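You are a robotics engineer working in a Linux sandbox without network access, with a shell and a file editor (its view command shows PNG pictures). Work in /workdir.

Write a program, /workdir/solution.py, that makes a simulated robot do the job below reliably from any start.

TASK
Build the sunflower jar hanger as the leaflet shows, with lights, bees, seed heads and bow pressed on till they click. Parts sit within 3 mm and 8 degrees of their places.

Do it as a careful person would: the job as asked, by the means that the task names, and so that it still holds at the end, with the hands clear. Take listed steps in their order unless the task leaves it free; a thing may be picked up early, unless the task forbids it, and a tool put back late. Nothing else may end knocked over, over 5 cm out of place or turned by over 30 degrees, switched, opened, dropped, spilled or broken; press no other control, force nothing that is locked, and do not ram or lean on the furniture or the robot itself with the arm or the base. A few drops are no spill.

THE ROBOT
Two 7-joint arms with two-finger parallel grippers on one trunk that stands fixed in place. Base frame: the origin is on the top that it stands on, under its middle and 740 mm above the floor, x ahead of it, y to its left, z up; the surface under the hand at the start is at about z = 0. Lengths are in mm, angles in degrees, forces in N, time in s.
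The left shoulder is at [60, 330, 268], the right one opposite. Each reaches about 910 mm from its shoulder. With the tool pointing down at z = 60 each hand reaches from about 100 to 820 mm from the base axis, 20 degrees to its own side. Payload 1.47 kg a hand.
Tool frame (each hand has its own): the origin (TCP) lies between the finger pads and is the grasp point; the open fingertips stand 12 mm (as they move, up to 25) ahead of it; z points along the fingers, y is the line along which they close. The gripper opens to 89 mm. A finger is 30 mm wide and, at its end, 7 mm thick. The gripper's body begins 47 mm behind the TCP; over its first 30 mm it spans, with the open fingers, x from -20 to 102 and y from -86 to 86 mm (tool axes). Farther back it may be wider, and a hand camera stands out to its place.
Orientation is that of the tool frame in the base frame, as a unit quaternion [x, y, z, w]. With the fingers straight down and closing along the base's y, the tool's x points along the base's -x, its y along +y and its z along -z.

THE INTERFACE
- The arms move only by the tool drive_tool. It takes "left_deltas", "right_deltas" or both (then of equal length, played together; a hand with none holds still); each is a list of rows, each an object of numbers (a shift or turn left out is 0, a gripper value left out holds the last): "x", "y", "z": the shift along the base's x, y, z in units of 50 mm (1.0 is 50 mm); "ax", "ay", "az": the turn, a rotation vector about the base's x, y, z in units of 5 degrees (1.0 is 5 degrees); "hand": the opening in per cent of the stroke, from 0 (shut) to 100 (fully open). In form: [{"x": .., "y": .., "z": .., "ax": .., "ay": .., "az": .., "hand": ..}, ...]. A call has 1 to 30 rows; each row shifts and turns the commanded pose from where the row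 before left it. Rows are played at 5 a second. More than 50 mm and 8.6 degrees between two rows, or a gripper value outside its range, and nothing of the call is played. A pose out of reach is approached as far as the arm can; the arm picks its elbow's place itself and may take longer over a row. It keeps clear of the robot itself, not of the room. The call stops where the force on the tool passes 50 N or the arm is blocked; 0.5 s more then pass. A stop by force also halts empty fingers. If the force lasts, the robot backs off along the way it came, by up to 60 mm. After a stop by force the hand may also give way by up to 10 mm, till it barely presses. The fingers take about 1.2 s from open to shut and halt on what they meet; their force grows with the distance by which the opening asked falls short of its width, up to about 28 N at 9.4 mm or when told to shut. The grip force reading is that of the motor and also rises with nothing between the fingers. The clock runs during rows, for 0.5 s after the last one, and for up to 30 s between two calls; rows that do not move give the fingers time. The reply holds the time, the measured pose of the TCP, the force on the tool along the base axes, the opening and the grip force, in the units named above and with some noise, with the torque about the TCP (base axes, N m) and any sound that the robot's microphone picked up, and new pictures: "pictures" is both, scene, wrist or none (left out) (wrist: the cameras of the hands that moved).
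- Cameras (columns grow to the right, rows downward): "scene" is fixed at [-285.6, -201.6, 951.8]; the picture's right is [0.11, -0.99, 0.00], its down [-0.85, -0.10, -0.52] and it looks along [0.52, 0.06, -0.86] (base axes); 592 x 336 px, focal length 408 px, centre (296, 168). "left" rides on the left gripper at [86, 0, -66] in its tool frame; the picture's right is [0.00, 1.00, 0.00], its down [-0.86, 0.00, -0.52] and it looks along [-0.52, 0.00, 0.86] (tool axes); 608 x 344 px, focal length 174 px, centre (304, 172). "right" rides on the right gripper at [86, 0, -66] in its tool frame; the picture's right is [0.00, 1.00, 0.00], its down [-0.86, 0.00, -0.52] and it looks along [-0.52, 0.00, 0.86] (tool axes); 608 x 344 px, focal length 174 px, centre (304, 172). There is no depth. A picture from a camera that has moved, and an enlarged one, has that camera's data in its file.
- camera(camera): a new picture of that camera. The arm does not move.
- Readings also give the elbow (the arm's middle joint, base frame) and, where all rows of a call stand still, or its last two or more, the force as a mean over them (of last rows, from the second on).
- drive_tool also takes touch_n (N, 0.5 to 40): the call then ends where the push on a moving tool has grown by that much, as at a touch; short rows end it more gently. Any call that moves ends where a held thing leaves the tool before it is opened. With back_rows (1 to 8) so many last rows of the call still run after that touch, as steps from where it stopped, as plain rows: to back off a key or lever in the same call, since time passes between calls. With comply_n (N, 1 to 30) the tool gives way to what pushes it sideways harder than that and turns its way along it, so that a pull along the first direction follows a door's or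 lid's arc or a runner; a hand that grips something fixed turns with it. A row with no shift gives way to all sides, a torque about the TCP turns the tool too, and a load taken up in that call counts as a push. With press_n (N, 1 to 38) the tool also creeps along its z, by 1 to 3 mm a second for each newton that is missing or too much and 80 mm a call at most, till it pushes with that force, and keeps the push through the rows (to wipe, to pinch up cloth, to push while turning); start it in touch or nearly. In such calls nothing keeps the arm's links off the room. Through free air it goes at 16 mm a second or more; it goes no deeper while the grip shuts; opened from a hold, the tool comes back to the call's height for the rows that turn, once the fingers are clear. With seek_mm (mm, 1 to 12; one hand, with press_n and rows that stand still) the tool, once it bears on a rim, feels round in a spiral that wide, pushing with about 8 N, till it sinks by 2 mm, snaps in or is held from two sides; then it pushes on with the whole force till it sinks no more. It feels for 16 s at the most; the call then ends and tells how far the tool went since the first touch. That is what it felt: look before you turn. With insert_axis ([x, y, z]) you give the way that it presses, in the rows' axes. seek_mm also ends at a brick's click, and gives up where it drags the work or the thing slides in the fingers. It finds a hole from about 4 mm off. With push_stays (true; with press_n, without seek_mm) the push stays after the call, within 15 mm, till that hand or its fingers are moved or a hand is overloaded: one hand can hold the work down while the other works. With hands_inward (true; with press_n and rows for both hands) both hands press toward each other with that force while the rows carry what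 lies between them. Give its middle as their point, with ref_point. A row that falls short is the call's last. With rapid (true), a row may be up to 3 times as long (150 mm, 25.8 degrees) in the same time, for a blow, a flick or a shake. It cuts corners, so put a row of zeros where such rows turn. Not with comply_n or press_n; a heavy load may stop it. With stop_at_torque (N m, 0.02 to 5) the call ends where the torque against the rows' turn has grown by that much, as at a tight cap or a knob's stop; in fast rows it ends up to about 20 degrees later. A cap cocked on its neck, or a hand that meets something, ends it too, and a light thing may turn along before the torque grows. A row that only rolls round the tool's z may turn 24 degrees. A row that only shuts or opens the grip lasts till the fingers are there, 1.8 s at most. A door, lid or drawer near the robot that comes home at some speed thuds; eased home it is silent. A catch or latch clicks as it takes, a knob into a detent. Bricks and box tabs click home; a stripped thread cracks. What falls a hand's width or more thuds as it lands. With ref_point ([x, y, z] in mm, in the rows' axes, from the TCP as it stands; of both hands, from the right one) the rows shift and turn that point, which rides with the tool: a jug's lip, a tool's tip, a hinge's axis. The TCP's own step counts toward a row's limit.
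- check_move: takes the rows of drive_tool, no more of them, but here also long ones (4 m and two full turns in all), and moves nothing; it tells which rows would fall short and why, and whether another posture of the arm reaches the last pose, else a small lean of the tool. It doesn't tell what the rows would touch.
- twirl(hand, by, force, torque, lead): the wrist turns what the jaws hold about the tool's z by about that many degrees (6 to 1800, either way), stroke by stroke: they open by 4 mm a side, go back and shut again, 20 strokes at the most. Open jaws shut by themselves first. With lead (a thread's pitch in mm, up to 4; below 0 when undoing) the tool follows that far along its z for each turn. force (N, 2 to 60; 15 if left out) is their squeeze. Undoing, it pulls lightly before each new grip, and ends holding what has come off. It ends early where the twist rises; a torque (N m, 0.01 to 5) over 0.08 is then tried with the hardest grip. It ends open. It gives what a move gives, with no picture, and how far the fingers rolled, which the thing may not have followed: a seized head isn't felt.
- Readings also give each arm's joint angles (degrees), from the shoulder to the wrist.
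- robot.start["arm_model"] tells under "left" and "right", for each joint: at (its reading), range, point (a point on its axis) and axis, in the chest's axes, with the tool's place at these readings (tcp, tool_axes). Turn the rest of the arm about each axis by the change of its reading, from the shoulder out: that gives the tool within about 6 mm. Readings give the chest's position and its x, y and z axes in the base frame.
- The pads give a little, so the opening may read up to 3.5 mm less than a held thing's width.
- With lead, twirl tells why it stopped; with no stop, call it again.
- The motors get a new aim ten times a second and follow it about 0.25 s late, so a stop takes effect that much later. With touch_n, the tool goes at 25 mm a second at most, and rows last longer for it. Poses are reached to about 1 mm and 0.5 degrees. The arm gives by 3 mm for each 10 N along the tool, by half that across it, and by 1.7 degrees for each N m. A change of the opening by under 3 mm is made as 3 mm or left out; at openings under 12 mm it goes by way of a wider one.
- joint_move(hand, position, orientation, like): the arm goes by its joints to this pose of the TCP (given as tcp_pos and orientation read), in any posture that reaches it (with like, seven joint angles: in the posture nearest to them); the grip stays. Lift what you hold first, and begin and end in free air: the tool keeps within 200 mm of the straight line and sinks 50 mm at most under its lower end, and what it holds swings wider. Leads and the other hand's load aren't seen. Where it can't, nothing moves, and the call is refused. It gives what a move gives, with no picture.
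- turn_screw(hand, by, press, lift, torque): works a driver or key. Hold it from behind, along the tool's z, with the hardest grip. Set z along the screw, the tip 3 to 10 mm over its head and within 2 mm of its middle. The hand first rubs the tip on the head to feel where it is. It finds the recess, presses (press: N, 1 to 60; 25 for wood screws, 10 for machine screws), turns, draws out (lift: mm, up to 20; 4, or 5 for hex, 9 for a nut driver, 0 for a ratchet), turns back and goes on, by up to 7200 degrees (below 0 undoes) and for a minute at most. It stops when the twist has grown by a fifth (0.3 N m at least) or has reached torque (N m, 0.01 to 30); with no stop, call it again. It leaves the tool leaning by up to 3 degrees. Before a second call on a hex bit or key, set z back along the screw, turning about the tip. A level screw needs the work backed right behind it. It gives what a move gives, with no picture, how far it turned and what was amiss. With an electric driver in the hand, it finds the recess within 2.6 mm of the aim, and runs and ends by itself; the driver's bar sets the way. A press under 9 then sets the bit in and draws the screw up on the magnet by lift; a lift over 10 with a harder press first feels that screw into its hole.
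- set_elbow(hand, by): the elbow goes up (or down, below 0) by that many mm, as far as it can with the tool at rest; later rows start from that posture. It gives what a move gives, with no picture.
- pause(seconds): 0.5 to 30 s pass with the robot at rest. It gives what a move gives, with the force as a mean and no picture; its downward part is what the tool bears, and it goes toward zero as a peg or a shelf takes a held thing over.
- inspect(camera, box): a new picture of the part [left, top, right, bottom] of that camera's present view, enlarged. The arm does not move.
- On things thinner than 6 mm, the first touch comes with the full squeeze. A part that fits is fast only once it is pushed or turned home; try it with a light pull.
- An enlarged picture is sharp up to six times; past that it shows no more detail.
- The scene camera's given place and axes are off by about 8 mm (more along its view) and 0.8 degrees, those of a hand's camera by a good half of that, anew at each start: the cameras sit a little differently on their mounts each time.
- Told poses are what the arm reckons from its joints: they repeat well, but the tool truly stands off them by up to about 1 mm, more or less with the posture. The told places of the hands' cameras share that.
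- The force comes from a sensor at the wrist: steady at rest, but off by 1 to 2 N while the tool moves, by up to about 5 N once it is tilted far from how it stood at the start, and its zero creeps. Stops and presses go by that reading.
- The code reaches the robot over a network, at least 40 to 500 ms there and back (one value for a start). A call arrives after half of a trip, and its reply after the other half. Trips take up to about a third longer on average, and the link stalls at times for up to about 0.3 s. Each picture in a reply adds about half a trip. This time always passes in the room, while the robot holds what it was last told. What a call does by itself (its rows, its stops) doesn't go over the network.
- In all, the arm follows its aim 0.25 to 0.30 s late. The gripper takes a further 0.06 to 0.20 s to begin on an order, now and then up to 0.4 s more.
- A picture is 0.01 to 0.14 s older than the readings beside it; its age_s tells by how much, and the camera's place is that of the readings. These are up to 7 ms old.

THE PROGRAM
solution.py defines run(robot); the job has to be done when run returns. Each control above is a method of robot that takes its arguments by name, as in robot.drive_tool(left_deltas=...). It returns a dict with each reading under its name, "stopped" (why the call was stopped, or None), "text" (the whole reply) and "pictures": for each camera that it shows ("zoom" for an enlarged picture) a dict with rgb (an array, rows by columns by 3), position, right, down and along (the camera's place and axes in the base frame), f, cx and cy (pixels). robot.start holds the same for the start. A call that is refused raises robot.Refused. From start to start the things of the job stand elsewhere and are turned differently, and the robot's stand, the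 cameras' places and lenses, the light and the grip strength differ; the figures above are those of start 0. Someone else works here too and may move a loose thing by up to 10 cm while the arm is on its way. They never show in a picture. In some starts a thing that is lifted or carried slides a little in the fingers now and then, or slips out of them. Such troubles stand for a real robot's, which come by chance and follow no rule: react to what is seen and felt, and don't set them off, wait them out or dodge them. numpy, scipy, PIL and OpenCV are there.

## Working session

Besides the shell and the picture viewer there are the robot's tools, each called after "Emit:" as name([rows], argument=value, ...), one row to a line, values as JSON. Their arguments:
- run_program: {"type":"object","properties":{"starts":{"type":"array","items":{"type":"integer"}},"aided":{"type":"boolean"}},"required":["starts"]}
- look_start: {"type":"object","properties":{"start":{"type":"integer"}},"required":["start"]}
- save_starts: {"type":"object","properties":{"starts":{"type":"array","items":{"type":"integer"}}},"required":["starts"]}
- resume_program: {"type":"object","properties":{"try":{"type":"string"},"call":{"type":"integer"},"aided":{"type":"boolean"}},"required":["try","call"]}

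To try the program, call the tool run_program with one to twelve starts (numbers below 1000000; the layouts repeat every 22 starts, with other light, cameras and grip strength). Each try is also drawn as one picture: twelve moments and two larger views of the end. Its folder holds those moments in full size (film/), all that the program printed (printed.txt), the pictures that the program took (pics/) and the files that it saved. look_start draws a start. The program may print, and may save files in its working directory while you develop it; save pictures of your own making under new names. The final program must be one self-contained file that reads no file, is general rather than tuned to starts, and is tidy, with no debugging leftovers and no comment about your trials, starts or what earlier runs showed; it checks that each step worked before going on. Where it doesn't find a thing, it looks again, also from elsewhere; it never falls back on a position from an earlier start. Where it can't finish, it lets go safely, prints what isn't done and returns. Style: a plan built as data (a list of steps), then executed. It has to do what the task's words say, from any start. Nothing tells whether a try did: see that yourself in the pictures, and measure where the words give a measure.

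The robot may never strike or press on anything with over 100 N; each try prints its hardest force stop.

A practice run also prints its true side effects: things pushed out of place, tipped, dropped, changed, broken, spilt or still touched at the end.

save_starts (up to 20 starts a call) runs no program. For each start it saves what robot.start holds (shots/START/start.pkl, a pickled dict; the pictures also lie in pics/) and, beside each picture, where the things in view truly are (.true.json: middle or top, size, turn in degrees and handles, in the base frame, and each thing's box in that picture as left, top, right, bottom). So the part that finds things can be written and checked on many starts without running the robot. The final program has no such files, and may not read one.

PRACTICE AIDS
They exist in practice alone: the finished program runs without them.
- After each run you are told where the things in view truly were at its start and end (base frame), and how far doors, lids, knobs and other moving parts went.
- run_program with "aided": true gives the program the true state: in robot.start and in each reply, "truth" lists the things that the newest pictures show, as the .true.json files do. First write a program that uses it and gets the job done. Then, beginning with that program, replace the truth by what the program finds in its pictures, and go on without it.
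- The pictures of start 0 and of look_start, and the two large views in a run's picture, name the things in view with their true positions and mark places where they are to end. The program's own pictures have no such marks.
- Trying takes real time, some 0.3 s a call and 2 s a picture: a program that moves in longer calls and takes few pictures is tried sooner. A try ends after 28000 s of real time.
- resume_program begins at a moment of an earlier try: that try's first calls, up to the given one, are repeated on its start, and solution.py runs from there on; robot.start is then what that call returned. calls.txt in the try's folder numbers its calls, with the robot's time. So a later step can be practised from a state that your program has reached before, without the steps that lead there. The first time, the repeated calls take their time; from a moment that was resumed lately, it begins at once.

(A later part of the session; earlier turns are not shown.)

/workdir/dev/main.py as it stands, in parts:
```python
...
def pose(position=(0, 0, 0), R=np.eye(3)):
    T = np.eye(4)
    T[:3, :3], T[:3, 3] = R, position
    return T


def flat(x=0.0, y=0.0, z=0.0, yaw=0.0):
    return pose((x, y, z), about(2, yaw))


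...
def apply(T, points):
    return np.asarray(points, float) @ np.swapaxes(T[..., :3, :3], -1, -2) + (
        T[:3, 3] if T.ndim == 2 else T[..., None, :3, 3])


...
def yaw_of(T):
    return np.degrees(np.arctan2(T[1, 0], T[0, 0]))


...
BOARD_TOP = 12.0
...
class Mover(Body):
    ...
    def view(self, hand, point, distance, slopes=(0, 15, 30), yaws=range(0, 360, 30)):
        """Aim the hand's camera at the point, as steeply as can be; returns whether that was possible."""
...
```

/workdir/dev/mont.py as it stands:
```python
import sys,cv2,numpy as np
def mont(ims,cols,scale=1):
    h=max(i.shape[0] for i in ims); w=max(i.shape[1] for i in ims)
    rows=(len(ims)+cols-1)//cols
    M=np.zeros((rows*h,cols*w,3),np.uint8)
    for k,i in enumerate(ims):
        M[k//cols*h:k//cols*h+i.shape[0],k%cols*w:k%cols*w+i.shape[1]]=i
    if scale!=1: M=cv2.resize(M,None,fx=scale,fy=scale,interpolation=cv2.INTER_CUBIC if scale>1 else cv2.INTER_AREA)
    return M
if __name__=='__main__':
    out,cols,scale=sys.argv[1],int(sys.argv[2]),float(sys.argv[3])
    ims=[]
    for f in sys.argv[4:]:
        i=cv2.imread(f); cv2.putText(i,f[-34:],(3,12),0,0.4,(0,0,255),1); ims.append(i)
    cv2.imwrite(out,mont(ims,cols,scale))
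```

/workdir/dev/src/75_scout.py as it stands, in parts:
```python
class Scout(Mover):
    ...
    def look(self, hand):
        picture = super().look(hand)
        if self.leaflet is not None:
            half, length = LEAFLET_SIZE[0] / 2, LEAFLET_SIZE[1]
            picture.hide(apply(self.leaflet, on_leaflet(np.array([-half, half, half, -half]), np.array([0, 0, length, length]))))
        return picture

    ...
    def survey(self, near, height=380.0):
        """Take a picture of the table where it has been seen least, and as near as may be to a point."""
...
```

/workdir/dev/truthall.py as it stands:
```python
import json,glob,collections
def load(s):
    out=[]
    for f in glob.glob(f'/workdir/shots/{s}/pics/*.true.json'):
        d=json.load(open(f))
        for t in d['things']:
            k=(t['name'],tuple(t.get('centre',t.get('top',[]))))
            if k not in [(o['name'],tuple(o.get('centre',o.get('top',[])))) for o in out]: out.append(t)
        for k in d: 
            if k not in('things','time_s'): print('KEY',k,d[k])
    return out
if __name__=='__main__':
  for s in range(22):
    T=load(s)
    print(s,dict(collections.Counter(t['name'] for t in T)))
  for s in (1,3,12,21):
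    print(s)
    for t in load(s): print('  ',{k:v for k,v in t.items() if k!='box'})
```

```bash
cd /workdir; cat dev/src/40_picture.py dev/src/45_fit.py dev/src/50_finding.py
```

```text
# ---------------------------------------------------------------- pictures

@dataclass
class Picture:
    """A picture with its camera's pose (x right, y down, z along the view)."""
    rgb: np.ndarray
    camera: np.ndarray
    f: float
    centre: np.ndarray
    hand: str = None
    tool: np.ndarray = None
    opening: float = STROKE
    white: np.ndarray = None
    hidden: np.ndarray = None

    def __post_init__(self):
        if self.hidden is None:
            self.hidden = np.zeros(self.rgb.shape[:2], np.uint8)

    @cached_property
    def colours(self):
        """The colours as shares of the table's."""
        return blur(self.rgb, 0.7) / np.float32(self.white)

    def crop(self, points, margin, finest):
        """The part round the points, with no more than finest pixels per mm; None if it shows none of them."""
        pixels = self.project(points)
        ahead = pixels[:, 0] > -1e4
        if not ahead.any():
            return None
        scale = np.median(self.scale(points[ahead]))
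        low = np.maximum(pixels[ahead].min(0) - margin * scale - 8, 0).astype(int)
        high = np.minimum(pixels[ahead].max(0) + margin * scale + 8, self.hidden.shape[::-1]).astype(int)
        k = min(finest / scale, 1.0)
        if (high - low).min() * k < 12:
            return None
        rgb, hidden = (cv2.resize(a[low[1]:high[1], low[0]:high[0]], None, fx=k, fy=k, interpolation=how)
                       for a, how in ((self.rgb, cv2.INTER_AREA), (self.hidden, cv2.INTER_NEAREST)))
        return replace(self, rgb=rgb, hidden=hidden, f=self.f * k, centre=(self.centre - low + 0.5) * k - 0.5)

    def from_above(self, low, high, z=6.0, step=1.0):
        """The same view as a map of the level z between two corners, with step mm to the pixel."""
        eye, size = self.camera[:3, 3], np.int32((np.asarray(high) - low) / step)
        top = replace(self, camera=pose(eye, about(0, 180.0)), f=(eye[2] - z) / step,
                      centre=np.array([eye[0] - low[0], high[1] - eye[1]]) / step)
        source = self.crop(top.at_height(box((0, 0, 0), (*size, 0))[:, :2], z), 1e4, 2 / step) or self
        warp = source.matrix() @ inverse(top.matrix())
        top.rgb, top.hidden = (cv2.warpPerspective(a, warp, size, flags=how | cv2.WARP_INVERSE_MAP, borderValue=1)
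                               for a, how in ((source.rgb, cv2.INTER_LINEAR), (source.hidden, cv2.INTER_NEAREST)))
        return top

    def matrix(self):
        """Turns a direction in the base's axes into a pixel."""
        return np.array([[self.f, 0, self.centre[0]], [0, self.f, self.centre[1]], [0, 0, 1]]) @ self.camera[:3, :3].T

    def project(self, points):
        p = apply(inverse(self.camera), points)
        pixels = self.f * p[..., :2] / np.maximum(p[..., 2:], 1e-3) + self.centre
        return np.where(p[..., 2:] > 5, pixels, -1e4)

    def rays(self, pixels):
        d = (np.asarray(pixels, float) - self.centre) / self.f
        return np.concatenate([d, np.ones(d.shape[:-1] + (1,))], -1) @ self.camera[:3, :3].T

    def at_height(self, pixels, z):
        d, eye = self.rays(pixels), self.camera[:3, 3]
        return eye + d * (z - eye[2]) / np.minimum(d[..., 2:], -1e-3)

    def scale(self, points):
        """Pixels per mm at these points."""
        return self.f / np.maximum(apply(inverse(self.camera), points)[..., 2], 10.0)

    def shows(self, pixels, border=2):
        """Whether the pixels lie in the picture and aren't hidden by the robot."""
        h, w = self.hidden.shape
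        u, v = pixels[..., 0], pixels[..., 1]
        inside = (u > border) & (u < w - 1 - border) & (v > border) & (v < h - 1 - border)
        return inside & (self.hidden[np.clip(v, 0, h - 1).astype(int), np.clip(u, 0, w - 1).astype(int)] == 0)

    def hide(self, points):
        """Mark the outline of a convex body as hiding what lies behind it."""
        p = apply(inverse(self.camera), points)
        if p[:, 2].max() > 20:
            pixels = self.f * p[:, :2] / np.maximum(p[:, 2:], 8.0) + self.centre
            cv2.fillConvexPoly(self.hidden, cv2.convexHull(np.clip(pixels, -2e4, 2e4).astype(np.int32)), 1)

    def hide_fingers(self, margin):
        tip, y = fingertip(self.opening), self.opening / 2
        for s in (-1, 1):
            for x, y0, y1, z0, z1 in ((15, y, y + 7, tip - 40, tip), (9, y, y + 12, tip - 45, tip - 14),
                                      (16, y + 2, y + 20, tip - 56, tip - 38), (17, y + 8, y + 42, -80, tip - 50)):
                self.hide(apply(self.tool, box((-x, min(s * y0, s * y1), z0), (x, max(s * y0, s * y1), z1), margin)))
        self.hide(apply(self.tool, box((-20, -45, -75), (20, 45, -47), margin)))

    def hide_balls(self, balls):
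        for ball in balls:
            self.hide(ball[:3] + ball[3] * SPHERE)


def box(low, high, margin=0.0):
    return np.array([[x, y, z] for x in (low[0] - margin, high[0] + margin)
                     for y in (low[1] - margin, high[1] + margin) for z in (low[2] - margin, high[2] + margin)], float)


SPHERE = unit(np.array([[x, y, z] for x in (-1, 0, 1) for y in (-1, 0, 1) for z in (-1, 0, 1) if x or y or z], float))


def sample(image, pixels):
    """The image's values at these pixels, whatever the shape of their array."""
    grid = np.float32(pixels).reshape(-1, 2)
    padded = np.resize(grid, (len(grid) // 1024 + 1, 1024, 2))
    values = cv2.remap(image, padded, None, cv2.INTER_LINEAR, borderMode=cv2.BORDER_REPLICATE)
    return values.reshape((-1,) + image.shape[2:])[:len(grid)].reshape(pixels.shape[:-1] + image.shape[2:])


def blur(image, sigma):
    return cv2.GaussianBlur(np.float32(image), (0, 0), max(sigma, 0.1))


def greyish(colours, within):
    """Whether colours, as shares of the table's, may be the table."""
    shade = colours.mean(-1)
    return (norm(colours - shade[..., None]) < within * shade) & (shade > 0.5)


# The leaflet's title and drawings: middle and half size on the sheet, and how dark they are.
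LEAFLET_INK = [(-154, 220, 42, 22, .7), (-51, 220, 42, 22, .35), (52, 217, 42, 22, .4), (155, 220, 42, 22, .35),
               (-154, 128, 42, 22, .35), (-51, 130, 42, 24, .35), (52, 130, 42, 24, .3), (148, 122, 42, 23, .3),
               (-138, 24, 33, 17, .35), (-25, 49, 56, 30, .9), (131, 45, 53, 35, .9), (-12, 289, 188, 9, .5)]


def on_leaflet(u, v):
    lean = np.radians(LEAFLET_LEAN)
    return np.stack([v * np.sin(lean), -u, v * np.cos(lean)], -1)


def find_leaflet(pictures):
    """The pose of the leaflet's foot, found by the pattern of its drawings, or None."""
    def matcher(step):
        u, v = np.meshgrid(np.arange(-208.0, 209, 2), np.arange(4.0, 303, 2))
        ink = sum(dark * ((np.abs(u - a) < w) & (np.abs(v - b) < h)) for a, b, w, h, dark in LEAFLET_INK)
        pick = np.s_[step // 4::step // 2, step // 4::step // 2]
        ink, points = blur(ink, step / 4)[pick].ravel(), on_leaflet(u[pick], v[pick]).reshape(-1, 3)
        shades = []
        for p in pictures:
            red, sigma = np.log(p.rgb[..., 0] + 30.0), step / 2.5 * p.scale(np.array([550.0, -100, 100]))
            shades.append(np.clip(blur(red, 6 * sigma + 8) - blur(red, sigma), -0.3, 0.4))

        def score(places):
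            T = np.array([flat(x, y, 0, yaw) for x, y, yaw in places])
            total = 0
            for p, shade in zip(pictures, shades):
                pixels = p.project(apply(T, points))
                seen = p.shows(pixels)
                count = np.maximum(seen.sum(1, keepdims=True), 1)
                a, b = [(x - (x * seen).sum(1, keepdims=True) / count) * seen for x in (sample(shade, pixels), ink)]
                match = (a * b).sum(1) / (np.maximum(norm(a), 0.04 * np.sqrt(count[:, 0])) * norm(b) + 1e-6)
                total = total + np.maximum(match, 0) ** 2 * seen.mean(1)
            return total
        return score

    coarse, fine = matcher(24), matcher(8)
    places = np.array([[r * np.cos(np.radians(yaw)) - s * np.sin(np.radians(yaw)),
                        r * np.sin(np.radians(yaw)) + s * np.cos(np.radians(yaw)), yaw]
                       for yaw in range(-75, 76, 8) for r in range(200, 760, 20) for s in range(-620, 621, 22)])
    scores = np.concatenate([coarse(some) for some in np.array_split(places, 20)])
    fits = [minimize(lambda x: -fine([x])[0], guess, method="Nelder-Mead",
                     options=dict(initial_simplex=guess + np.diag([12, 12, 4, 0])[:, :3], xatol=0.3, fatol=1e-3))
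            for guess in places[np.argsort(-scores)[:12]]]
    best = min(fits, key=lambda fit: fit.fun)
    return flat(best.x[0], best.x[1], 0, best.x[2]) if best.fun < -0.3 else None
# ---------------------------------------------------------------- matching shapes to pictures

def misfit(colours, paint):
    """How far colours lie from what a paint (given by its number) may look like, in standard deviations."""
    nominal, (low, high, scatter) = PALETTE[paint, :3], np.moveaxis(PALETTE[paint, 3:], -1, 0)
    shade = np.clip((colours * nominal).sum(-1) / (nominal ** 2).sum(-1), low, high)
    return norm(colours - shade[..., None] * nominal) / scatter


def draw(picture, shape, T):
    """The number of the piece that each pixel shows (-1 for none), and the corners of each piece's outline."""
    pixels = np.float32(picture.project(apply(T, shape.points)))
    labels, outlines = np.full(picture.hidden.shape, -1, np.int16), {}
    for k in np.lexsort((-norm(apply(T, shape.middles) - picture.camera[:3, 3]), shape.layers[:-1])).tolist():
        index = np.arange(shape.first[k], shape.first[k + 1])
        index = index[pixels[index, 0] > -1e4]
        if len(index) > 2:
            outlines[k] = index[cv2.convexHull(pixels[index], returnPoints=False)[:, 0]]
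            cv2.fillConvexPoly(labels, np.int32(np.round(pixels[outlines[k]] * 16)), k, shift=4)
    return labels, outlines


def edges(picture, shape, T, spacing=4.0):
    """Points on the shape's visible edges: place on the shape, pixel, outward normal, paint inside and outside."""
    labels, outlines = draw(picture, shape, T)
    corners, rows = picture.project(apply(T, shape.points)), [np.zeros((0, 6))]
    for k, index in outlines.items():
        index = np.r_[index, index[0]]
        sides = np.diff(corners[index], axis=0)
        run = np.r_[0, np.cumsum(np.minimum(norm(sides), 1500))]
        at = np.interp(np.arange(spacing / 2, run[-1], spacing), run, np.arange(len(run)))
        side, share = at.astype(int), at[:, None] % 1
        rows.append(np.c_[shape.points[index[side]] * (1 - share) + shape.points[index[side + 1]] * share,
                          unit(sides[side, ::-1] * [1, -1]), np.full(len(at), k)])
    rows = np.vstack(rows)
    pixels = picture.project(apply(T, rows[:, :3]))
    seen = picture.shows(pixels - 3 * rows[:, 3:5]) & picture.shows(pixels + 3 * rows[:, 3:5])
    points, normals, piece, pixels = rows[seen, :3], rows[seen, 3:5], rows[seen, 5].astype(int), pixels[seen]
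    inner, outer = (labels[tuple(np.int32(np.round(pixels + s * normals)).T[::-1])] for s in (-1.3, 2.0))
    keep = (inner == piece) & ((shape.paints[outer] != shape.paints[piece]) | (shape.layers[outer] != shape.layers[piece]))
    return points[keep], pixels[keep], normals[keep], shape.paints[piece[keep]], shape.paints[outer[keep]]


def edge_profiles(picture, pixels, normals, inside, outside, reach):
    """Along each normal: the places (pixels from the start) of steps in colour, and how well each suits the paints."""
    steps = np.arange(-reach - 3, reach + 4)
    line = pixels[:, None] + steps[:, None] * normals[:, None]
    colours = sample(picture.colours, line)
    step = norm(colours[:, 2:] - colours[:, :-2])
    before, here, after = step[:, 1:-3], step[:, 2:-2], step[:, 3:-1]
    places = steps[3:-3] + np.clip(0.5 * (before - after) / np.minimum(before - 2 * here + after, -1e-6), -0.5, 0.5)
    inner, outer = colours[:, 1:-5], colours[:, 5:-1]

    def suits(colours, paint):
        return 1 / (1 + (misfit(colours, paint[:, None]) / 3.5) ** 2)

    beyond = np.where(outside[:, None] < 0, 1.2 - 0.6 * suits(outer, inside), 0.3 + 0.7 * suits(outer, outside))
    faint = 0.05 * (0.4 + norm(colours[:, 3:-3]))
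    worth = here ** 2 / (here ** 2 + faint ** 2) * suits(inner, inside) * np.minimum(beyond, 1)
    return places, worth * (here >= before) * (here > after) * picture.shows(line[:, 3:-3])


def fit(pictures, shape, place, doubt, reaches=(4.0, 1.5, 0.7)):
    """Fit a shape's edges to pictures.

    place(x, picture) is the shape's pose for the unknowns x, which lie near 0 within about doubt.
    Returns x, and the share of the edges that were found.
    """
    doubt = np.asarray(doubt, float)
    x, found = np.zeros(len(doubt)), 0.0
    for reach in reaches:
        slopes, places, worths, blurs = [], [], [], []
        for whole in pictures:
            T = place(x, whole)
            p = whole.crop(apply(T, shape.points), 2 * reach + 3, 7 / reach)
            points, pixels, normals, inside, outside = edges(p, shape, T) if p else [()] * 5
            if len(points) < 8:
                continue
            scale = p.scale(apply(T, points))[:, None]
            at, worth = edge_profiles(p, pixels, normals, inside, outside, 8)
            moved = np.array([p.project(apply(place(x + 0.01 * e, whole), points)) for e in np.eye(len(x))])
            slopes.append(((moved - pixels) * normals).sum(-1).T / 0.01 / scale)
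            places.append(at / scale)
            worths.append(worth)
            blurs.append(1 / scale)
        if not slopes:
            return x, 0.0
        J, places, worths, pixel = (np.vstack(a) for a in (slopes, places, worths, blurs))
        dx, rows = np.zeros(len(x)), np.arange(len(J))
        for width in np.repeat([1.0, 0.5, 0.25], 3) * reach:
            width = np.maximum(width, pixel)
            weights = worths / (1 + ((places - (J @ dx)[:, None]) / width) ** 2) ** 2
            best = weights.argmax(1)
            w = weights[rows, best] / (pixel[:, 0] + 0.2) ** 2
            dx = np.linalg.solve(J.T * w @ J + np.diag(doubt ** -2), J.T * w @ places[rows, best] - x / doubt ** 2)
        x = x + dx
        found = (worths * (np.abs(places - (J @ dx)[:, None]) < 0.25 + pixel)).max(1).mean()
    return x, found
# ---------------------------------------------------------------- finding things in pictures

def rest_of(thing):
    """The way of lying that is nearest to the thing's pose."""
    return max(thing.kind.rests, key=lambda rest: rest[2, :3] @ thing.pose[2, :3])


def refine(pictures, thing, doubt, reaches):
    """Fit a thing to pictures, moving it along and about the base's axes; returns it and the quality of the fit."""
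    pivot = pose(thing.middle)
    start = inverse(pivot) @ thing.pose

    def place(x, _=None):
        return pivot @ twist(x) @ start

    x, found = fit(pictures, thing.kind.shape, place, doubt, reaches)
    return Thing(thing.kind, place(x)), found / thing.kind.clear


class Map:
    """A picture as seen from straight above, and what is still unexplained in it."""

    def __init__(self, picture, low, high, step):
        self.step, self.top = step, picture.from_above(low, high, step=step)
        self.seen = np.float32(self.top.hidden == 0)
        table = (self.seen * greyish(self.top.colours, 0.1))[..., None]
        weight = blur(table, 30 / step)[..., None]
        self.colours = self.top.colours * (weight + 0.02) / (blur(self.top.colours * table, 30 / step) + 0.02)
        self.costs = {}
        self.open = self.cost(list(PAINTS).index("table")).copy()

    def cost(self, paint):
        """For each pixel, 0 if it looks like that paint, up to 1 if it doesn't."""
        if paint not in self.costs:
            self.costs[paint] = self.seen * np.minimum(misfit(self.colours, paint) / 3.5, 1) ** 2
        return self.costs[paint]

    def paints(self, thing):
        return thing.kind.shape.paints[draw(self.top, thing.kind.shape, thing.pose)[0]]

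    def explain(self, thing):
        paints = self.paints(thing)
        for paint in np.unique(paints[paints >= 0]):
            area = cv2.dilate(np.uint8(paints == paint), np.ones((5, 5))) > 0
            self.open[area] = np.minimum(self.open, self.cost(paint))[area]

    def patches(self, least):
        """Masks of the unexplained patches that are at least that wide."""
        size = max(round(least / self.step), 1)
        mask = cv2.morphologyEx(np.uint8(self.open > 0.55), cv2.MORPH_OPEN, np.ones((size, size)))
        count, labels = cv2.connectedComponents(cv2.dilate(mask, np.ones((7, 7))))
        return [(labels == k) & (mask > 0) for k in range(1, count)]

    def matches(self, kind, rest, patch):
        """Places on the patch where that kind would explain most, turn by turn: (area explained, share of it, pose)."""
        rows, columns = np.nonzero(patch)
        pixel = np.array([columns.min() + columns.max(), rows.min() + rows.max()]) // 2
        middle = self.top.at_height(pixel, 6.0)
        points = apply(rest, kind.shape.points)
        half = int((norm(points[:, :2]).max() + points[:, 2].max()) / self.step) + 2
        span = np.array([np.ptp(columns), np.ptp(rows)]) // 2 + int(8 / self.step)
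        canvas = replace(self.top, centre=self.top.centre - pixel + half, hidden=np.zeros((2 * half + 1,) * 2, np.uint8))
        shift = np.c_[np.eye(2), span + half - pixel]
        gains = {paint: cv2.warpAffine(np.float32(self.open - self.cost(paint)), shift, 2 * (span + half) + 1)
                 for paint in np.unique(kind.shape.paints[:-1])}
        step = np.clip(np.degrees(3 * self.step / norm(points[:, :2]).max()), 5, 20)
        found = []
        for yaw in kind.yaws(step) if rest[2, 2] > 0.9 else np.arange(0, 360, 20):
            T = flat(*middle[:2], 0, yaw) @ rest
            paints = kind.shape.paints[draw(canvas, kind.shape, T)[0]]
            total = sum(cv2.matchTemplate(gain, np.float32(paints == paint), cv2.TM_CCORR) for paint, gain in gains.items())
            _, best, _, at = cv2.minMaxLoc(total)
            found.append((best * self.step ** 2, best / max((paints >= 0).sum(), 1),
                          flat(*(np.array(at) - span) * self.step * [1, -1]) @ T))
        return sorted(found, key=lambda match: -match[0])


def distinct(poses, count):
    """The first few of these poses that are turned well apart."""
    chosen = []
    for T in poses:
        if len(chosen) < count and all(apart(T, other)[1] > 35 for other in chosen):
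            chosen.append(T)
    return chosen


def rough_boards(picture):
    """The likeliest poses of the board in a picture, and the share of the board that they explain."""
    top = Map(picture, (-300, -900), (950, 900), 4.0)
    blue = top.open - top.cost(list(PAINTS).index("blue")) > 0.4
    count, labels = cv2.connectedComponents(cv2.morphologyEx(np.uint8(blue), cv2.MORPH_OPEN, np.ones((4, 4))))
    if count < 2:
        return [], 0.0
    patch = cv2.dilate(np.uint8(labels == 1 + np.bincount(labels.ravel())[1:].argmax()), np.ones((30, 30)))
    matches = top.matches(BOARD, np.eye(4), patch)
    return distinct([T for _, _, T in matches], 2), matches[0][1]
```

```bash
cd /workdir; cat dev/src/60_body.py dev/src/70_mover.py dev/src/75_scout.py; cat dev/kit.py dev/build.py
```

```text
# ---------------------------------------------------------------- driving the robot

class Body:
    """The robot's controls, in poses and mm."""

    def __init__(self, robot):
        self.robot, self.reading = robot, robot.start
        self.mount_error = {hand: np.eye(4) for hand in HANDS}
        self.calibrated = set()

    def call(self, control, **arguments):
        try:
            reply = getattr(self.robot, control)(**arguments)
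        except self.robot.Refused as refusal:
            raise Trouble(f"{control} was refused: {refusal}") from None
        if "left_tcp_pos" in reply:
            self.reading = reply
        return reply

    def tool(self, hand):
        return pose(self.reading[hand + "_tcp_pos"], Rotation.from_quat(self.reading[hand + "_orientation"]).as_matrix())

    def joints(self, hand):
        return np.array(self.reading[hand + "_joint angles"], float)

    def opening(self, hand):
        return float(self.reading[hand + "_grip_width"])

    def force(self, hand):
        return np.array(self.reading[hand + "_wrist_force"], float)

    def balls(self, hand, q=None):
        """Balls that fill that arm and its hand, as it stands or in the posture q."""
        frames, places, tools = chain(hand, self.joints(hand) if q is None else q)
        pads, rest = hand_balls(self.opening(hand))
        small = np.vstack([rest, pads[::5]])
        return np.vstack([np.c_[link_balls(frames, places)[0], ARM_BALLS[:, 4]],
                          np.c_[apply(tools[0], small[:, :3]), small[:, 3]]])

    def shift(self, hand, change, step=25.0, opening=None, rest=0, **options):
        """Move by a shift and a rotation vector in rows of that step; returns why it stopped, or None."""
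        change = np.r_[change, np.zeros(6 - len(change))]
        count = int(np.clip(np.ceil(max(norm(change[:3]) / step, norm(change[3:]) / 6)), 1, 30 - rest))
        row = dict(zip(("x", "y", "z", "ax", "ay", "az"), (change / count / np.repeat([50, 5], 3)).tolist()))
        if opening is not None:
            row["hand"] = float(np.clip(100 * opening / STROKE, 0, 100))
        return self.call("drive_tool", **{hand + "_deltas": [row] * count + [{}] * rest}, **options)["stopped"]

    def move(self, hand, goal, **options):
        return self.shift(hand, difference(self.tool(hand), goal), **options)

    def grip(self, hand, opening):
        self.shift(hand, [], opening=opening)
        return self.opening(hand)

    def swing(self, hand, q, splits=3):
        """Go by the joints to that posture, in shorter legs if need be; returns why it stopped, or None."""
        T = chain(hand, q)[2][0]
        try:
            return self.call("joint_move", hand=hand, position=T[:3, 3].tolist(), like=q.tolist(),
                             orientation=Rotation.from_matrix(T[:3, :3]).as_quat().tolist())["stopped"]
        except Trouble:
            if not splits:
                raise
        return self.swing(hand, (self.joints(hand) + q) / 2, splits - 1) or self.swing(hand, q, splits - 1)

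    def picture(self, data, hand):
        """Wrap a whole picture, with the camera's calibration applied and the robot marked in it."""
        axes = np.column_stack([data["right"], data["down"], data["along"]])
        camera = pose(data["position"], Rotation.from_matrix(axes).as_matrix())
        p = Picture(data["rgb"], camera, data["f"], np.array([data["cx"], data["cy"]]) - 0.5)
        if hand in HANDS:
            p.hand, p.tool, p.opening = hand, self.tool(hand), self.opening(hand)
            p.camera = camera @ self.mount_error[hand]
            p.hide_fingers(1.0 if hand in self.calibrated else 7.0)
        for arm in HANDS:
            balls = self.balls(arm)
            p.hide_balls(balls[:12 if arm == hand else None] * [1, 1, 1, 0.85])
        p.hide_balls(FIXED_BALLS * [1, 1, 1, 0.8])
        colours = p.rgb[::2, ::2][p.hidden[::2, ::2] == 0]
        grey = colours[greyish(colours / np.array([153.0, 146.0, 152.0]), 0.13)]
        p.white = np.median(grey, 0) if len(grey) > 500 else np.array([153.0, 146.0, 152.0])
        return p

    def look(self, hand):
        """A new picture, taken once the arm has come to rest."""
        self.call("pause", seconds=0.5)
        return self.picture(self.call("camera", camera=hand)["pictures"][hand], hand)

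    def enlarge(self, whole, points=None, margin=0.0, zoom=6.0, tiles=1):
        """The part of the present view round the points, pieced together from enlarged pictures."""
        size = np.array(whole.hidden.shape[::-1])
        low, high = np.zeros(2), size
        if points is not None:
            pixels, spread = whole.project(points), margin * whole.scale(points)[:, None]
            ahead = pixels[:, 0] > -1e4
            if not ahead.any():
                return whole
            low = np.clip((pixels - spread)[ahead].min(0), 0, size - 8)
            high = np.clip((pixels + spread)[ahead].max(0), low + 8, size)
        zoom = min(zoom, tiles / ((high - low) / size).max())
        if zoom < 1.3:
            return whole
        tile = np.ceil(size / zoom - 1e-6).astype(int)
        count = np.minimum(np.ceil((high - low) / tile - 1e-6), tiles).astype(int)
        span = np.minimum(count * tile, size)
        corner = np.clip(np.round((low + high - span) / 2), 0, size - span).astype(int)
        k = (size / tile).min()
        part = np.s_[corner[1]:corner[1] + span[1], corner[0]:corner[0] + span[0]]
        rgb, hidden = (cv2.resize(a[part], None, fx=k, fy=k) for a in (whole.rgb, whole.hidden))
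        result = replace(whole, rgb=rgb.copy(), hidden=hidden, f=whole.f * k, centre=(whole.centre - corner + 0.5) * k - 0.5)
        for index in np.ndindex(*count):
            start = corner + np.minimum(index * tile, span - tile)
            if whole.hidden[start[1]:start[1] + tile[1], start[0]:start[0] + tile[0]].mean() > 0.95:
                continue
            data = self.call("inspect", camera=whole.hand, box=np.r_[start, start + tile].tolist())["pictures"]["zoom"]
            factor = result.f / data["f"]
            warp = np.c_[factor * np.eye(2), result.centre - factor * (np.array([data["cx"], data["cy"]]) - 0.5)]
            piece = cv2.warpAffine(data["rgb"], warp, rgb.shape[1::-1], flags=cv2.INTER_CUBIC, borderMode=cv2.BORDER_REPLICATE)
            inside = cv2.warpAffine(np.ones_like(data["rgb"][..., 0]), warp, rgb.shape[1::-1], flags=cv2.INTER_NEAREST)
            gain = np.array(cv2.mean(rgb, inside)[:3]) / np.maximum(cv2.mean(piece, inside)[:3], 1)
            cv2.copyTo(cv2.transform(piece, np.diag(gain)), inside, result.rgb)
        return result
class Mover(Body):
    """Takes the hands from place to place without touching anything."""

    def __init__(self, robot):
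        super().__init__(robot)
        self.leaflet = None
        self.load = {hand: None for hand in HANDS}
        self.parked = set()

    def obstacles(self, without):
        return np.zeros((0, 3))

    def space(self, hand, opening=None, without=None, load=None):
        other = OTHER[hand]
        return Space(hand, self.leaflet, self.balls(other), self.obstacles(without),
                     self.opening(hand) if opening is None else opening, self.load[hand] if load is None else load)

    def travel(self, hand, q):
        way = self.space(hand).route(self.joints(hand), q)
        if way is None:
            raise Trouble(f"there is no free way for the {hand} arm")
        self.parked.discard(hand)
        for a, b in zip(way, way[1:]):
            for leg in short_legs(hand, a, b):
                stopped = self.swing(hand, leg)
                if stopped:
                    raise Trouble(f"the {hand} arm was stopped on its way: {stopped}")

    def park(self, hand):
        """Fold the arm up over its own base, facing away from the other one."""
        if hand in self.parked:
            return
        side, roll = (1 if hand == "left" else -1), self.joints(hand)[6] * SENSE[hand][6]
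        options = np.array([[side * out, -25, 0, 75, 0, 130, np.clip(roll + turn, -150, 150)]
                            for out in range(0, 151, 15) for turn in (0, 60, -60, 120, -120)])
        cost = np.abs(side * options[:, 0] - 75) / 15 + np.abs(options[:, 6] - roll) / 60
        options = options * SENSE[hand]
        self.travel(hand, options[np.argmin(cost + np.maximum(15 - self.space(hand).gap(options), 0))])
        self.parked.add(hand)

    def view(self, hand, point, distance, slopes=(0, 15, 30), yaws=range(0, 360, 30)):
        """Aim the hand's camera at the point, as steeply as can be; returns whether that was possible."""
        options = [(yaw, slope) for slope in slopes for yaw in yaws]
        tools = []
        for yaw, slope in options:
            R = downward(yaw, slope - 31.1)
            tools.append(pose(point - R @ (CAMERA_MOUNT[:3, 3] + distance * CAMERA_MOUNT[:3, 2]), R))
        costs, q = self.space(hand).reach(tools, self.joints(hand), rise=0)
        costs += np.abs(np.array(options)[:, 1]) / 30
        if np.isinf(costs.min()):
            return False
        self.travel(hand, q[np.argmin(costs)])
        return True
class Scout(Mover):
    """Knows where things are, and looks for them."""

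    def __init__(self, robot):
        super().__init__(robot)
        self.board, self.things = None, []
        self.cells = self.looks = None

    def obstacles(self, without):
        things = [thing for thing in self.things if thing is not without]
        clouds = [raised(self.board.pose, -3)[:3, 3] + BOARD.shape.cloud @ self.board.pose[:3, :3].T] if self.board else []
        return np.vstack([np.zeros((0, 3)), *clouds, *(thing.cloud for thing in things)])

    def look(self, hand):
        picture = super().look(hand)
        if self.leaflet is not None:
            half, length = LEAFLET_SIZE[0] / 2, LEAFLET_SIZE[1]
            picture.hide(apply(self.leaflet, on_leaflet(np.array([-half, half, half, -half]), np.array([0, 0, length, length]))))
        return picture

    def get_bearings(self):
        """Find the leaflet and the board, and calibrate both cameras."""
        pictures = [self.picture(data, name) for name, data in self.robot.start["pictures"].items()]
        self.leaflet = find_leaflet(pictures)
        poses, share = max((rough_boards(p) for p in pictures), key=lambda found: found[1])
        print("leaflet", self.leaflet[:2, 3], yaw_of(self.leaflet), "board", [(T[:2, 3], yaw_of(T)) for T in poses], share)
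        self.board = Thing(BOARD, poses[0])
        for hand in sorted(HANDS, key=lambda hand: -norm(SHOULDER[hand] - self.board.middle)):
            self.calibrate(hand)

    def calibrate(self, hand):
        """Find how the camera sits on its mount, from views of the board from several sides."""
        self.park(OTHER[hand])
        views, yaws = [], list(range(0, 360, 20))
        while len(views) < 3 and self.view(hand, apply(self.board.pose, [0, 0, BOARD_TOP]), 240, (25, 10, 40), yaws):
            whole = self.look(hand)
            if not views:
                guesses = [refine([whole], Thing(BOARD, T), [10, 10, 5, 1, 1, 4], (12, 6, 3, 1.5))
                           for T in rough_boards(whole)[0]]
                self.board = max(guesses, key=lambda guess: guess[1])[0]
                print("   guesses", [(g[0].pose[:3, 3], yaw_of(g[0].pose), g[1]) for g in guesses])
                self.board.pose = flat(*self.board.pose[:2, 3], 0, yaw_of(self.board.pose))
            views.append(self.enlarge(whole, self.board.points, 8, 4, 2))
            yaws = [yaw for yaw in yaws if abs(wrap(yaw - yaw_of(self.tool(hand)) - 180)) > 55]
        start = self.board.pose

        def place(x, picture):
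            return picture.camera @ inverse(twist(x[:6])) @ inverse(picture.camera) @ start @ flat(*x[6:])

        x, found = fit(views, BOARD.shape, place, [5, 5, 5, 1, 1, 1, 20, 20, 0.02, 5], (12, 6, 3, 1.5, 0.7, 0.7))
        print("   cal", hand, len(views), x, found)
        self.mount_error[hand], self.board.pose = twist(x[:6]), start @ flat(*x[6:])
        self.calibrated.add(hand)

    def lay_out_cells(self):
        """Points all over the part of the table that the hands can reach."""
        cells = apply(self.leaflet, level(np.mgrid[TABLE[0][0]:TABLE[0][1]:30, TABLE[1][0]:TABLE[1][1]:30].reshape(2, -1).T, 0))
        local = apply(inverse(self.leaflet), cells)
        behind = (local[:, 0] > -5) & (np.abs(local[:, 1]) < LEAFLET_SIZE[0] / 2 + 5)
        far = np.min([norm(cells[:, :2] - SHOULDER[hand][:2]) for hand in HANDS], 0) > 880
        taken = (norm(cells[:, None] - FIXED_BALLS[:, :3]) < FIXED_BALLS[:, 3] + 10).any(1)
        self.cells = cells[~(behind | far | taken)]
        self.looks = np.zeros(len(self.cells))

    def survey(self, near, height=380.0):
        """Take a picture of the table where it has been seen least, and as near as may be to a point."""
        want = 0.15 ** (self.looks - self.looks.min()) / (1 + (norm(self.cells - near) / 400) ** 2)
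        within = norm(self.cells[:, None] - self.cells) < 0.6 * height
        target = self.cells[np.argmax((within @ want) * (self.looks == self.looks.min()))]
        self.looks[norm(self.cells - target) < 50] += 1
        for hand in sorted(HANDS, key=lambda hand: norm(SHOULDER[hand] - target)):
            self.park(OTHER[hand])
            if self.view(hand, target, height, (0, 15, 30, 45)):
                whole = self.look(hand)
                rays = self.cells - whole.camera[:3, 3]
                seen = whole.shows(whole.project(self.cells), 12) & (norm(rays[:, :2]) < -0.95 * rays[:, 2])
                self.looks[seen] += 1
                return self.enlarge(whole, self.cells[seen], 30, 4, 4), self.cells[seen]
        return None, None
import sys,pickle,time,glob,os; sys.path.insert(0,'/workdir/dev')
from main import *
import truthall
from mont import mont
np.set_printoptions(suppress=True,linewidth=200,precision=2)
def pack(p):
    return dict(jpg=cv2.imencode('.jpg',p.rgb,[cv2.IMWRITE_JPEG_QUALITY,96,cv2.IMWRITE_JPEG_SAMPLING_FACTOR,cv2.IMWRITE_JPEG_SAMPLING_FACTOR_444])[1],hid=cv2.imencode('.png',p.hidden)[1],camera=p.camera,f=p.f,centre=p.centre,hand=p.hand,tool=p.tool,opening=p.opening,white=p.white)
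def unpack(d):
    return Picture(cv2.imdecode(d['jpg'],1),d['camera'],d['f'],d['centre'],d['hand'],d['tool'],d['opening'],d['white'],cv2.imdecode(d['hid'],0))
def overlay(p,things,scale=1,margin=10,crop=True):
    q=p.crop(np.vstack([t.points for t in things]),margin,1e9) if crop else p
    if q is None: return np.zeros((10,10,3),np.uint8)
    im=cv2.resize(q.rgb[...,::-1],None,fx=scale,fy=scale,interpolation=cv2.INTER_CUBIC if scale>=1 else cv2.INTER_AREA)
    for t in things:
        for a in edges(q,t.kind.shape,t.pose,2.5)[1]: cv2.circle(im,tuple(np.int32(((a+0.5)*scale-0.5)*16)),10,(255,0,255),-1,cv2.LINE_AA,4)
    return im
class Fake:
    Refused=Exception
    def __init__(s,n): s.start=pickle.load(open(f'/workdir/shots/{n}/start.pkl','rb'))
class Logged:
    "wraps the robot: writes every call to log.txt"
    def __init__(s,robot): s.r=robot; s.start=robot.start; s.Refused=robot.Refused; s.f=open('log.txt','w'); s.n=0; s.truth={}
    def __getattr__(s,name):
        def f(**k):
            short={a:(np.round(b,1).tolist() if a in('position','like') else (len(b),{x:round(y,3) for x,y in b[0].items() if y}) if 'deltas' in a else b) for a,b in k.items() if a!='orientation'}
            try: r=getattr(s.r,name)(**k)
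            except s.Refused as e: print('REFUSED',name,short,e,file=s.f,flush=True); raise
            s.n+=1; h=k.get('hand') or ('left' if 'left_deltas' in k else 'right' if 'right_deltas' in k else None)
            print(s.n,r.get('t'),name,short,*([r[h+'_tcp_pos'],'q',r[h+'_joint angles'],'F',r[h+'_wrist_force'],'w',r[h+'_grip_width']] if h else []),(r.get('stopped') or '')[:70],r.get('heard',''),file=s.f,flush=True)
            if name in('camera','inspect'):
                for t in r.get('truth',[]): s.truth[(t['name'],*t.get('centre',[]))]=t
            return r
        return f
import glob,sys,shutil
s='\n\n'.join(open(f).read().rstrip('\n')+'\n' for f in sorted(glob.glob('/workdir/dev/src/*.py')))
open('/workdir/dev/main.py','w').write(s)
if 'final' in sys.argv: open('/workdir/solution.py','w').write(s)
```

```bash
cd /workdir; cat dev/exp2.py
```

```text
from exp import *
def thing(n,x,y,size,yaw=0): return dict(name=n,centre=[x,y,size[2]/2],size=size,yaw=yaw)
EXTRA=[thing('bow',265.5,154,[60,60,15],169),thing('red',295.4,-511.1,[36,36,12]),thing('brown',424.4,-445.6,[28,28,12]),thing('bee',446.3,31.6,[32,19,15],202),thing('bee',450,-9,[32,19,15]),thing('rack',383,160,[40,180,16])]
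class Lab(Dev):
    def __init__(s,robot):
        super().__init__(robot,1,EXTRA); s.B={}; s.n=0
    def say(s,h,tag=''):
        r=s.reading; print('   ',tag,'t',r['t'],np.array(r[h+'_tcp_pos']),'F',r[h+'_wrist_force'],'T',r[h+'_torque'],'w',r[h+'_grip_width'],r[h+'_grip_force'],[l for l in r['text'].split('\n') if not l.startswith(('left_','right_','chest','t:','truth','true')) and len(l)<400 and 'joints allow' not in l])
    def calibrate(s,h,views):
        B=flat(286,-204,0,-93.8); V=[]
        for yaw,slope in views:
            if s.view(h,apply(B,[0,0,12]),230,[slope],[yaw]):
                w=s.keep(s.look(h),'cal'); V.append(s.keep(s.enlarge(w,apply(B,BOARD.points[::9]),8,4,2),'calz'))
        def place(x,p): return p.camera@inverse(twist(x[:6]))@inverse(p.camera)@B@flat(x[6],x[7],x[9],x[8])
        x,found=fit(V,BOARD,place,[5,5,5,1,1,1,20,20,5,0.02],(12,6,3,1.5,0.7,0.7))
        print('cal',h,x,found); s.mount_error[h]=twist(x[:6]); s.calibrated.add(h); s.B[h]=B@flat(x[6],x[7],x[9],x[8])
    def dump(s): pickle.dump((s.mount_error,s.B),open('/workdir/dev/lab.pkl','wb'))
    def restore(s): s.mount_error,s.B=pickle.load(open('/workdir/dev/lab.pkl','rb')); s.calibrated=set(HANDS)
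    def shot(s,p,sh,T,tag):
        s.n+=1; s.keep(p,tag); im=overlay(p,sh,T,1,25,1); cv2.imwrite('o%02d_%s.png'%(s.n,tag),im)
    def measure(s,h,sh,T,doubt,reaches,tag,margin=10):
        w=s.look(h); z=s.enlarge(w,apply(T,sh.points),margin)
        x,f=fit([z],sh,lambda x,p:T@twist(x),doubt,reaches); T=T@twist(x); print('  ',tag,x,'found %.2f'%f); s.shot(z,sh,T,tag); s.wide=w
        return T
    def exact(s,h,goal,n=3,tol=0.2,**k):
        for i in range(n):
            st=s.move(h,goal,**k); e=difference(goal,s.tool(h)); print('     err',e,st)
            if st or norm(e[:3])<tol: break
    def pick(s,h,t,sh,yaws,width,tip,T=None,target=None,centre=(0,0),turns=(0,)):
        T=flat(*t['centre'][:2],0,t['yaw']) if T is None else T
        Gs=[pose([*centre,tip+fingertip(width)],downward(y)) for y in yaws]
        c,q=s.space(h,width+12,t).reach([T@G for G in Gs],s.joints(h))
        if target is not None: c=c+np.min([s.space(h,width+6,t).reach([raised(target@flat(yaw=a)@G,16) for G in Gs])[0] for a in turns],0)
        print('pick',t['name'],c); k=np.argmin(c); G=Gs[k]; assert c[k]<99
        s.travel(h,q[k]); s.grip(h,max(width+14,60))
        T=s.measure(h,sh,T,[5,5,.5,.2,.2,8],(6,3,1.5,0.7),'table'); T=flat(*T[:2,3],0,yaw_of(T))
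        s.move(h,raised(T@G,22),opening=width+12); s.exact(h,T@G,2,0.4,step=8,touch_n=4); s.say(h,'down')
        s.grip(h,0); s.say(h,'shut')
        T=s.measure(h,sh,T,[2,2,1,2,2,4],(3,1.5,0.7),'gripped'); H=inverse(s.tool(h))@T; print('   nominal->gripped',difference(inverse(G),H))
        s.things.remove(t); s.shift(h,[0,0,60]); s.say(h,'up')
        T=s.measure(h,sh,s.tool(h)@H,[2,2,2,4,4,4],(3,1.5,0.7),'lifted')
        s.load[h]=np.c_[apply(H,sh.points[::25]),np.full(len(sh.points[::25]),3.)]
        return inverse(s.tool(h))@T
    def bring(s,h,sh,H,place,above,turns=(0,)):
        goals=[raised(s.B[h]@place@flat(yaw=a)@inverse(H),above+5) for a in turns]
        c,q=s.space(h).reach(goals,s.joints(h),rise=40); k=np.argmin(c); print('bring',c); assert c[k]<99
        s.travel(h,q[k]); s.move(h,raised(goals[k],10))
        T=s.measure(h,sh,s.tool(h)@H,[2,2,2,4,4,4],(3,1.5,0.7),'above'); H=inverse(s.tool(h))@T
        w=s.wide; w.hide(apply(T,sh.points)); B=s.B[h]
        z=s.enlarge(w,apply(B@place,[[0,0,0]]),70,3)
        for V in ([w],[z],[w,z]):
            x,f=fit(V,BOARD,lambda x,p:B@twist(x),[3,3,1,.1,.1,1],(3,1.5,0.7)); print('   board',x,'%.2f'%f,'target',apply(B@twist(x)@place,[0,0,0]))
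        s.B[h]=B@twist(x); s.shot(z,BOARD,s.B[h],'board')
        return s.B[h]@place@flat(yaw=turns[k])@inverse(H),H
    def leave(s,h,sh,H,seat,width):
        s.grip(h,width+8); s.say(h,'open'); s.load[h]=None; s.shift(h,[0,0,50],step=15)
        s.measure(h,sh,seat@H,[2,2,4,4,4,4],(5,3,1.5,0.7),'seated')
    def press(s,h,seat,zs,touch=40):
        for z in zs:
            d=difference(s.tool(h),raised(seat,z)) if z==zs[0] else np.array([0,0,z-last,0,0,0]); last=z
            st=s.shift(h,d,step=1.0,rest=2,touch_n=touch); r=s.reading
            print('    z',z,'off',difference(seat,s.tool(h)),'F',r[h+'_wrist_force'],'w',r[h+'_grip_width'],st,[l for l in r['text'].split('\n') if not l.startswith(('left_','right_','chest','t:','truth','true')) and len(l)<400 and 'joints allow' not in l],[(k,v) for k,v in r.items() if 'sound' in k])
            if st: break
    def push(s,h,P,yaws=range(0,360,30),**k):
        "press on the point P (base frame) with shut fingertips"
        goals=[pose(P+[0,0,fingertip(0)+6],downward(y)) for y in yaws]
        cur=s.tool(h); G=pose(P+[0,0,fingertip(0)+6],downward(yaw_of(cur)+180))
        s.move(h,raised(G,10),opening=0); s.grip(h,0); s.say(h,'shut'); s.move(h,G)
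        s.shift(h,[0,0,-12],step=2,touch_n=3); s.say(h,'touch'); print('      tip above P',s.tool(h)[2,3]-fingertip(0)-P[2])
        for f in (10,20,30,38):
            st=s.shift(h,[],rest=6,press_n=f,**k); s.say(h,f'press {f} {st}'); print('      ',difference(G,s.tool(h)),[k for k in s.reading if not k.startswith(('left','right'))])
            if 'snap' in s.reading['text']: break
        s.shift(h,[0,0,30]); s.grip(h,50)
    def pick_light(s,h,t,tilt=25,u0=30):
        sh=light_shape(LYING); T=flat(*t['centre'][:2]); 
        assert s.view(h,T[:3,3],170); s.grip(h,88)
        w=s.look(h); z=s.enlarge(w,apply(T,sh.points),25); best=[]
        for yaw in range(0,360,20):
            T0=T@flat(yaw=yaw); x,f=fit([z],sh,lambda x,p:T0@flat(x[0],x[1],0,x[2]),[4,4,10],(4,2,1)); best.append((f,T0@flat(x[0],x[1],0,x[2])))
        print([round(b[0],2) for b in best]); T=max(best,key=lambda b:b[0])[1]; s.shot(z,sh,T,'lying'); print('lying yaw',yaw_of(T),'truth',t['yaw'])
        R=downward(180,tilt); G=pose(np.array([u0-17,0,1.2])-R@[15,0,fingertip(12)],R)
        c,q=s.space(h,26,t).reach([T@G],s.joints(h)); print(c); assert c[0]<99
        s.travel(h,q[0]); s.grip(h,50)
        T=s.measure(h,sh,T,[3,3,.5,.2,.2,5],(3,1.5,0.7),'table'); T=flat(*T[:2,3],0,yaw_of(T))
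        s.move(h,raised(T@G,22),opening=26); s.exact(h,T@G,1,0.4,step=8,touch_n=4); s.say(h,'down')
        s.grip(h,0); s.say(h,'shut'); H=inverse(s.tool(h))@T@LYING; sh=light_shape()
        s.things.remove(t); s.shift(h,[0,0,60]); s.say(h,'up')
        T=s.measure(h,sh,s.tool(h)@H,[2,2,2,4,4,.01],(3,1.5,0.7),'lifted')
        return inverse(s.tool(h))@T
LYING=flat(z=6.2)@pose(R=about(1,89))@flat(z=-17)
_call=Lab.call
def call(s,control,**k):
    r=_call(s,control,**k)
    if 'heard' in r: print('      HEARD',r['heard'],control,r.get('t'))
    return r
Lab.call=call
def push(s,h,P):
    cur=s.tool(h); G=pose(P+[0,0,fingertip(0)+6],downward(yaw_of(cur)+180))
    s.move(h,raised(G,10),opening=0); s.grip(h,0); s.move(h,G)
    s.shift(h,[0,0,-12],step=2,touch_n=3); s.say(h,'touch'); print('      tip above P',s.tool(h)[2,3]-fingertip(0)-P[2])
    st=s.shift(h,[],rest=8,press_n=38,comply_n=3); s.say(h,f'press {st}'); print('      ',difference(G,s.tool(h)),'tip above P',s.tool(h)[2,3]-fingertip(0)-P[2])
    s.shift(h,[0,0,45]); s.grip(h,60)
def put(s,h,sh,H,place,above,width,turns=(0,),force=4):
    seat,H=s.bring(h,sh,H,place,above,turns)
    s.exact(h,raised(seat,above+5),1); s.exact(h,raised(seat,above+2),1)
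    st=s.shift(h,[0,0,-above-5],step=1.5,touch_n=force); s.say(h,'in'); print('     off',difference(seat,s.tool(h)))
    s.leave(h,sh,H,seat,width); return seat@H
Lab.push=push; Lab.put=put
```

```bash
cd /workdir; python3 - <<'E'
import re
f='dev/src/75_scout.py'; s=open(f).read()
old=s[s.index("        views, yaws = [], list"):s.index("            whole = self.look(hand)\n            if not views")]
new='''        views, yaws = [], list(range(0, 360, 20))
        for along, slopes in ((0, (25, 10, 40)), (100, (10, 25)), (-100, (35, 20)), (0, (5, 20))):
            aim = apply(self.board.pose, [along, 0, BOARD_TOP])
            if not (self.view(hand, aim, 240, slopes, yaws or range(0, 360, 20)) or self.view(hand, aim, 280, (10, 30, 45))):
                continue
'''
s=s.replace(old,new)
s=s.replace("[5, 5, 5, 1, 1, 1, 20, 20, 0.02, 5]","[5, 5, 5, 0.6, 0.6, 0.6, 20, 20, 0.02, 5]")
s=s.replace('print("   cal", hand, len(views), x, found)','print("   cal", hand, len(views), x, found, (start @ flat(*x[6:]))[:2, 3], yaw_of(start @ flat(*x[6:])))')
s=s.replace('''        print("leaflet", self.leaflet[:2, 3], yaw_of(self.leaflet), "board", [(T[:2, 3], yaw_of(T)) for T in poses], share)\n''','')
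s=s.replace('''                print("   guesses", [(g[0].pose[:3, 3], yaw_of(g[0].pose), g[1]) for g in guesses])\n''','')
open(f,'w').write(s)
E
python3 dev/build.py; cat dev/truthall.py; python3 - <<'E'
import sys; sys.path.insert(0,'/workdir/dev')
from kit import *
import collections
for n in (0,2,3,18):
    L=pickle.load(open(f'/workdir/runs/017_start{n}/survey.pkl','rb'))
    T={}
    for v in L['views']:
        for t in v['truth']: T[(t['name'],*t.get('centre',[]))]=t
    print(n,collections.Counter(k[0] for k in T))
print(list(T.values())[:3])
E
```

```text
import json,glob,collections
def load(s):
    out=[]
    for f in glob.glob(f'/workdir/shots/{s}/pics/*.true.json'):
        d=json.load(open(f))
        for t in d['things']:
            k=(t['name'],tuple(t.get('centre',t.get('top',[]))))
            if k not in [(o['name'],tuple(o.get('centre',o.get('top',[])))) for o in out]: out.append(t)
        for k in d: 
            if k not in('things','time_s'): print('KEY',k,d[k])
    return out
if __name__=='__main__':
  for s in range(22):
    T=load(s)
    print(s,dict(collections.Counter(t['name'] for t in T)))
  for s in (1,3,12,21):
    print(s)
    for t in load(s): print('  ',{k:v for k,v in t.items() if k!='box'})
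0 Counter({'peg light': 5, 'wooden leaf': 3, 'resin bee': 2, 'jar shaped board': 1, 'large orange petal ring': 1, 'large yellow petal ring': 1, 'small orange petal ring': 1, 'small yellow petal ring': 1, 'raffia band': 1, 'welcome plate': 1})
2 Counter({'peg light': 5, 'wooden leaf': 3, 'resin bee': 2, 'jar shaped board': 1, 'large orange petal ring': 1, 'large yellow petal ring': 1, 'small orange petal ring': 1, 'small yellow petal ring': 1, 'raffia band': 1, 'welcome plate': 1})
3 Counter({'peg light': 5, 'wooden leaf': 3, 'resin bee': 3, 'jar shaped board': 1, 'large orange petal ring': 1, 'large yellow petal ring': 1, 'small orange petal ring': 1, 'small yellow petal ring': 1, 'raffia band': 1, 'welcome plate': 1, 'red seed head': 1})
18 Counter({'peg light': 5, 'wooden leaf': 3, 'jar shaped board': 1, 'large orange petal ring': 1, 'large yellow petal ring': 1, 'small orange petal ring': 1, 'small yellow petal ring': 1, 'raffia band': 1, 'welcome plate': 1, 'resin bee': 1})
[{'name': 'jar shaped board', 'centre': [316.0, 270.0, 27.0], 'size': [338.0, 210.0, 53.0], 'yaw': -174.0, 'tilt': 0, 'foot_top_z': [0.0, 53.0]}, {'name': 'wooden leaf', 'centre': [102.0, 30.0, 5.0], 'size': [60.0, 26.0, 9.0], 'yaw': 110.0, 'tilt': 0, 'foot_top_z': [0.0, 9.0]}, {'name': 'wooden leaf', 'centre': [615.0, -112.0, 5.0], 'size': [60.0, 26.0, 9.0], 'yaw': 127.0, 'tilt': 0, 'foot_top_z': [0.0, 9.0]}]
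```

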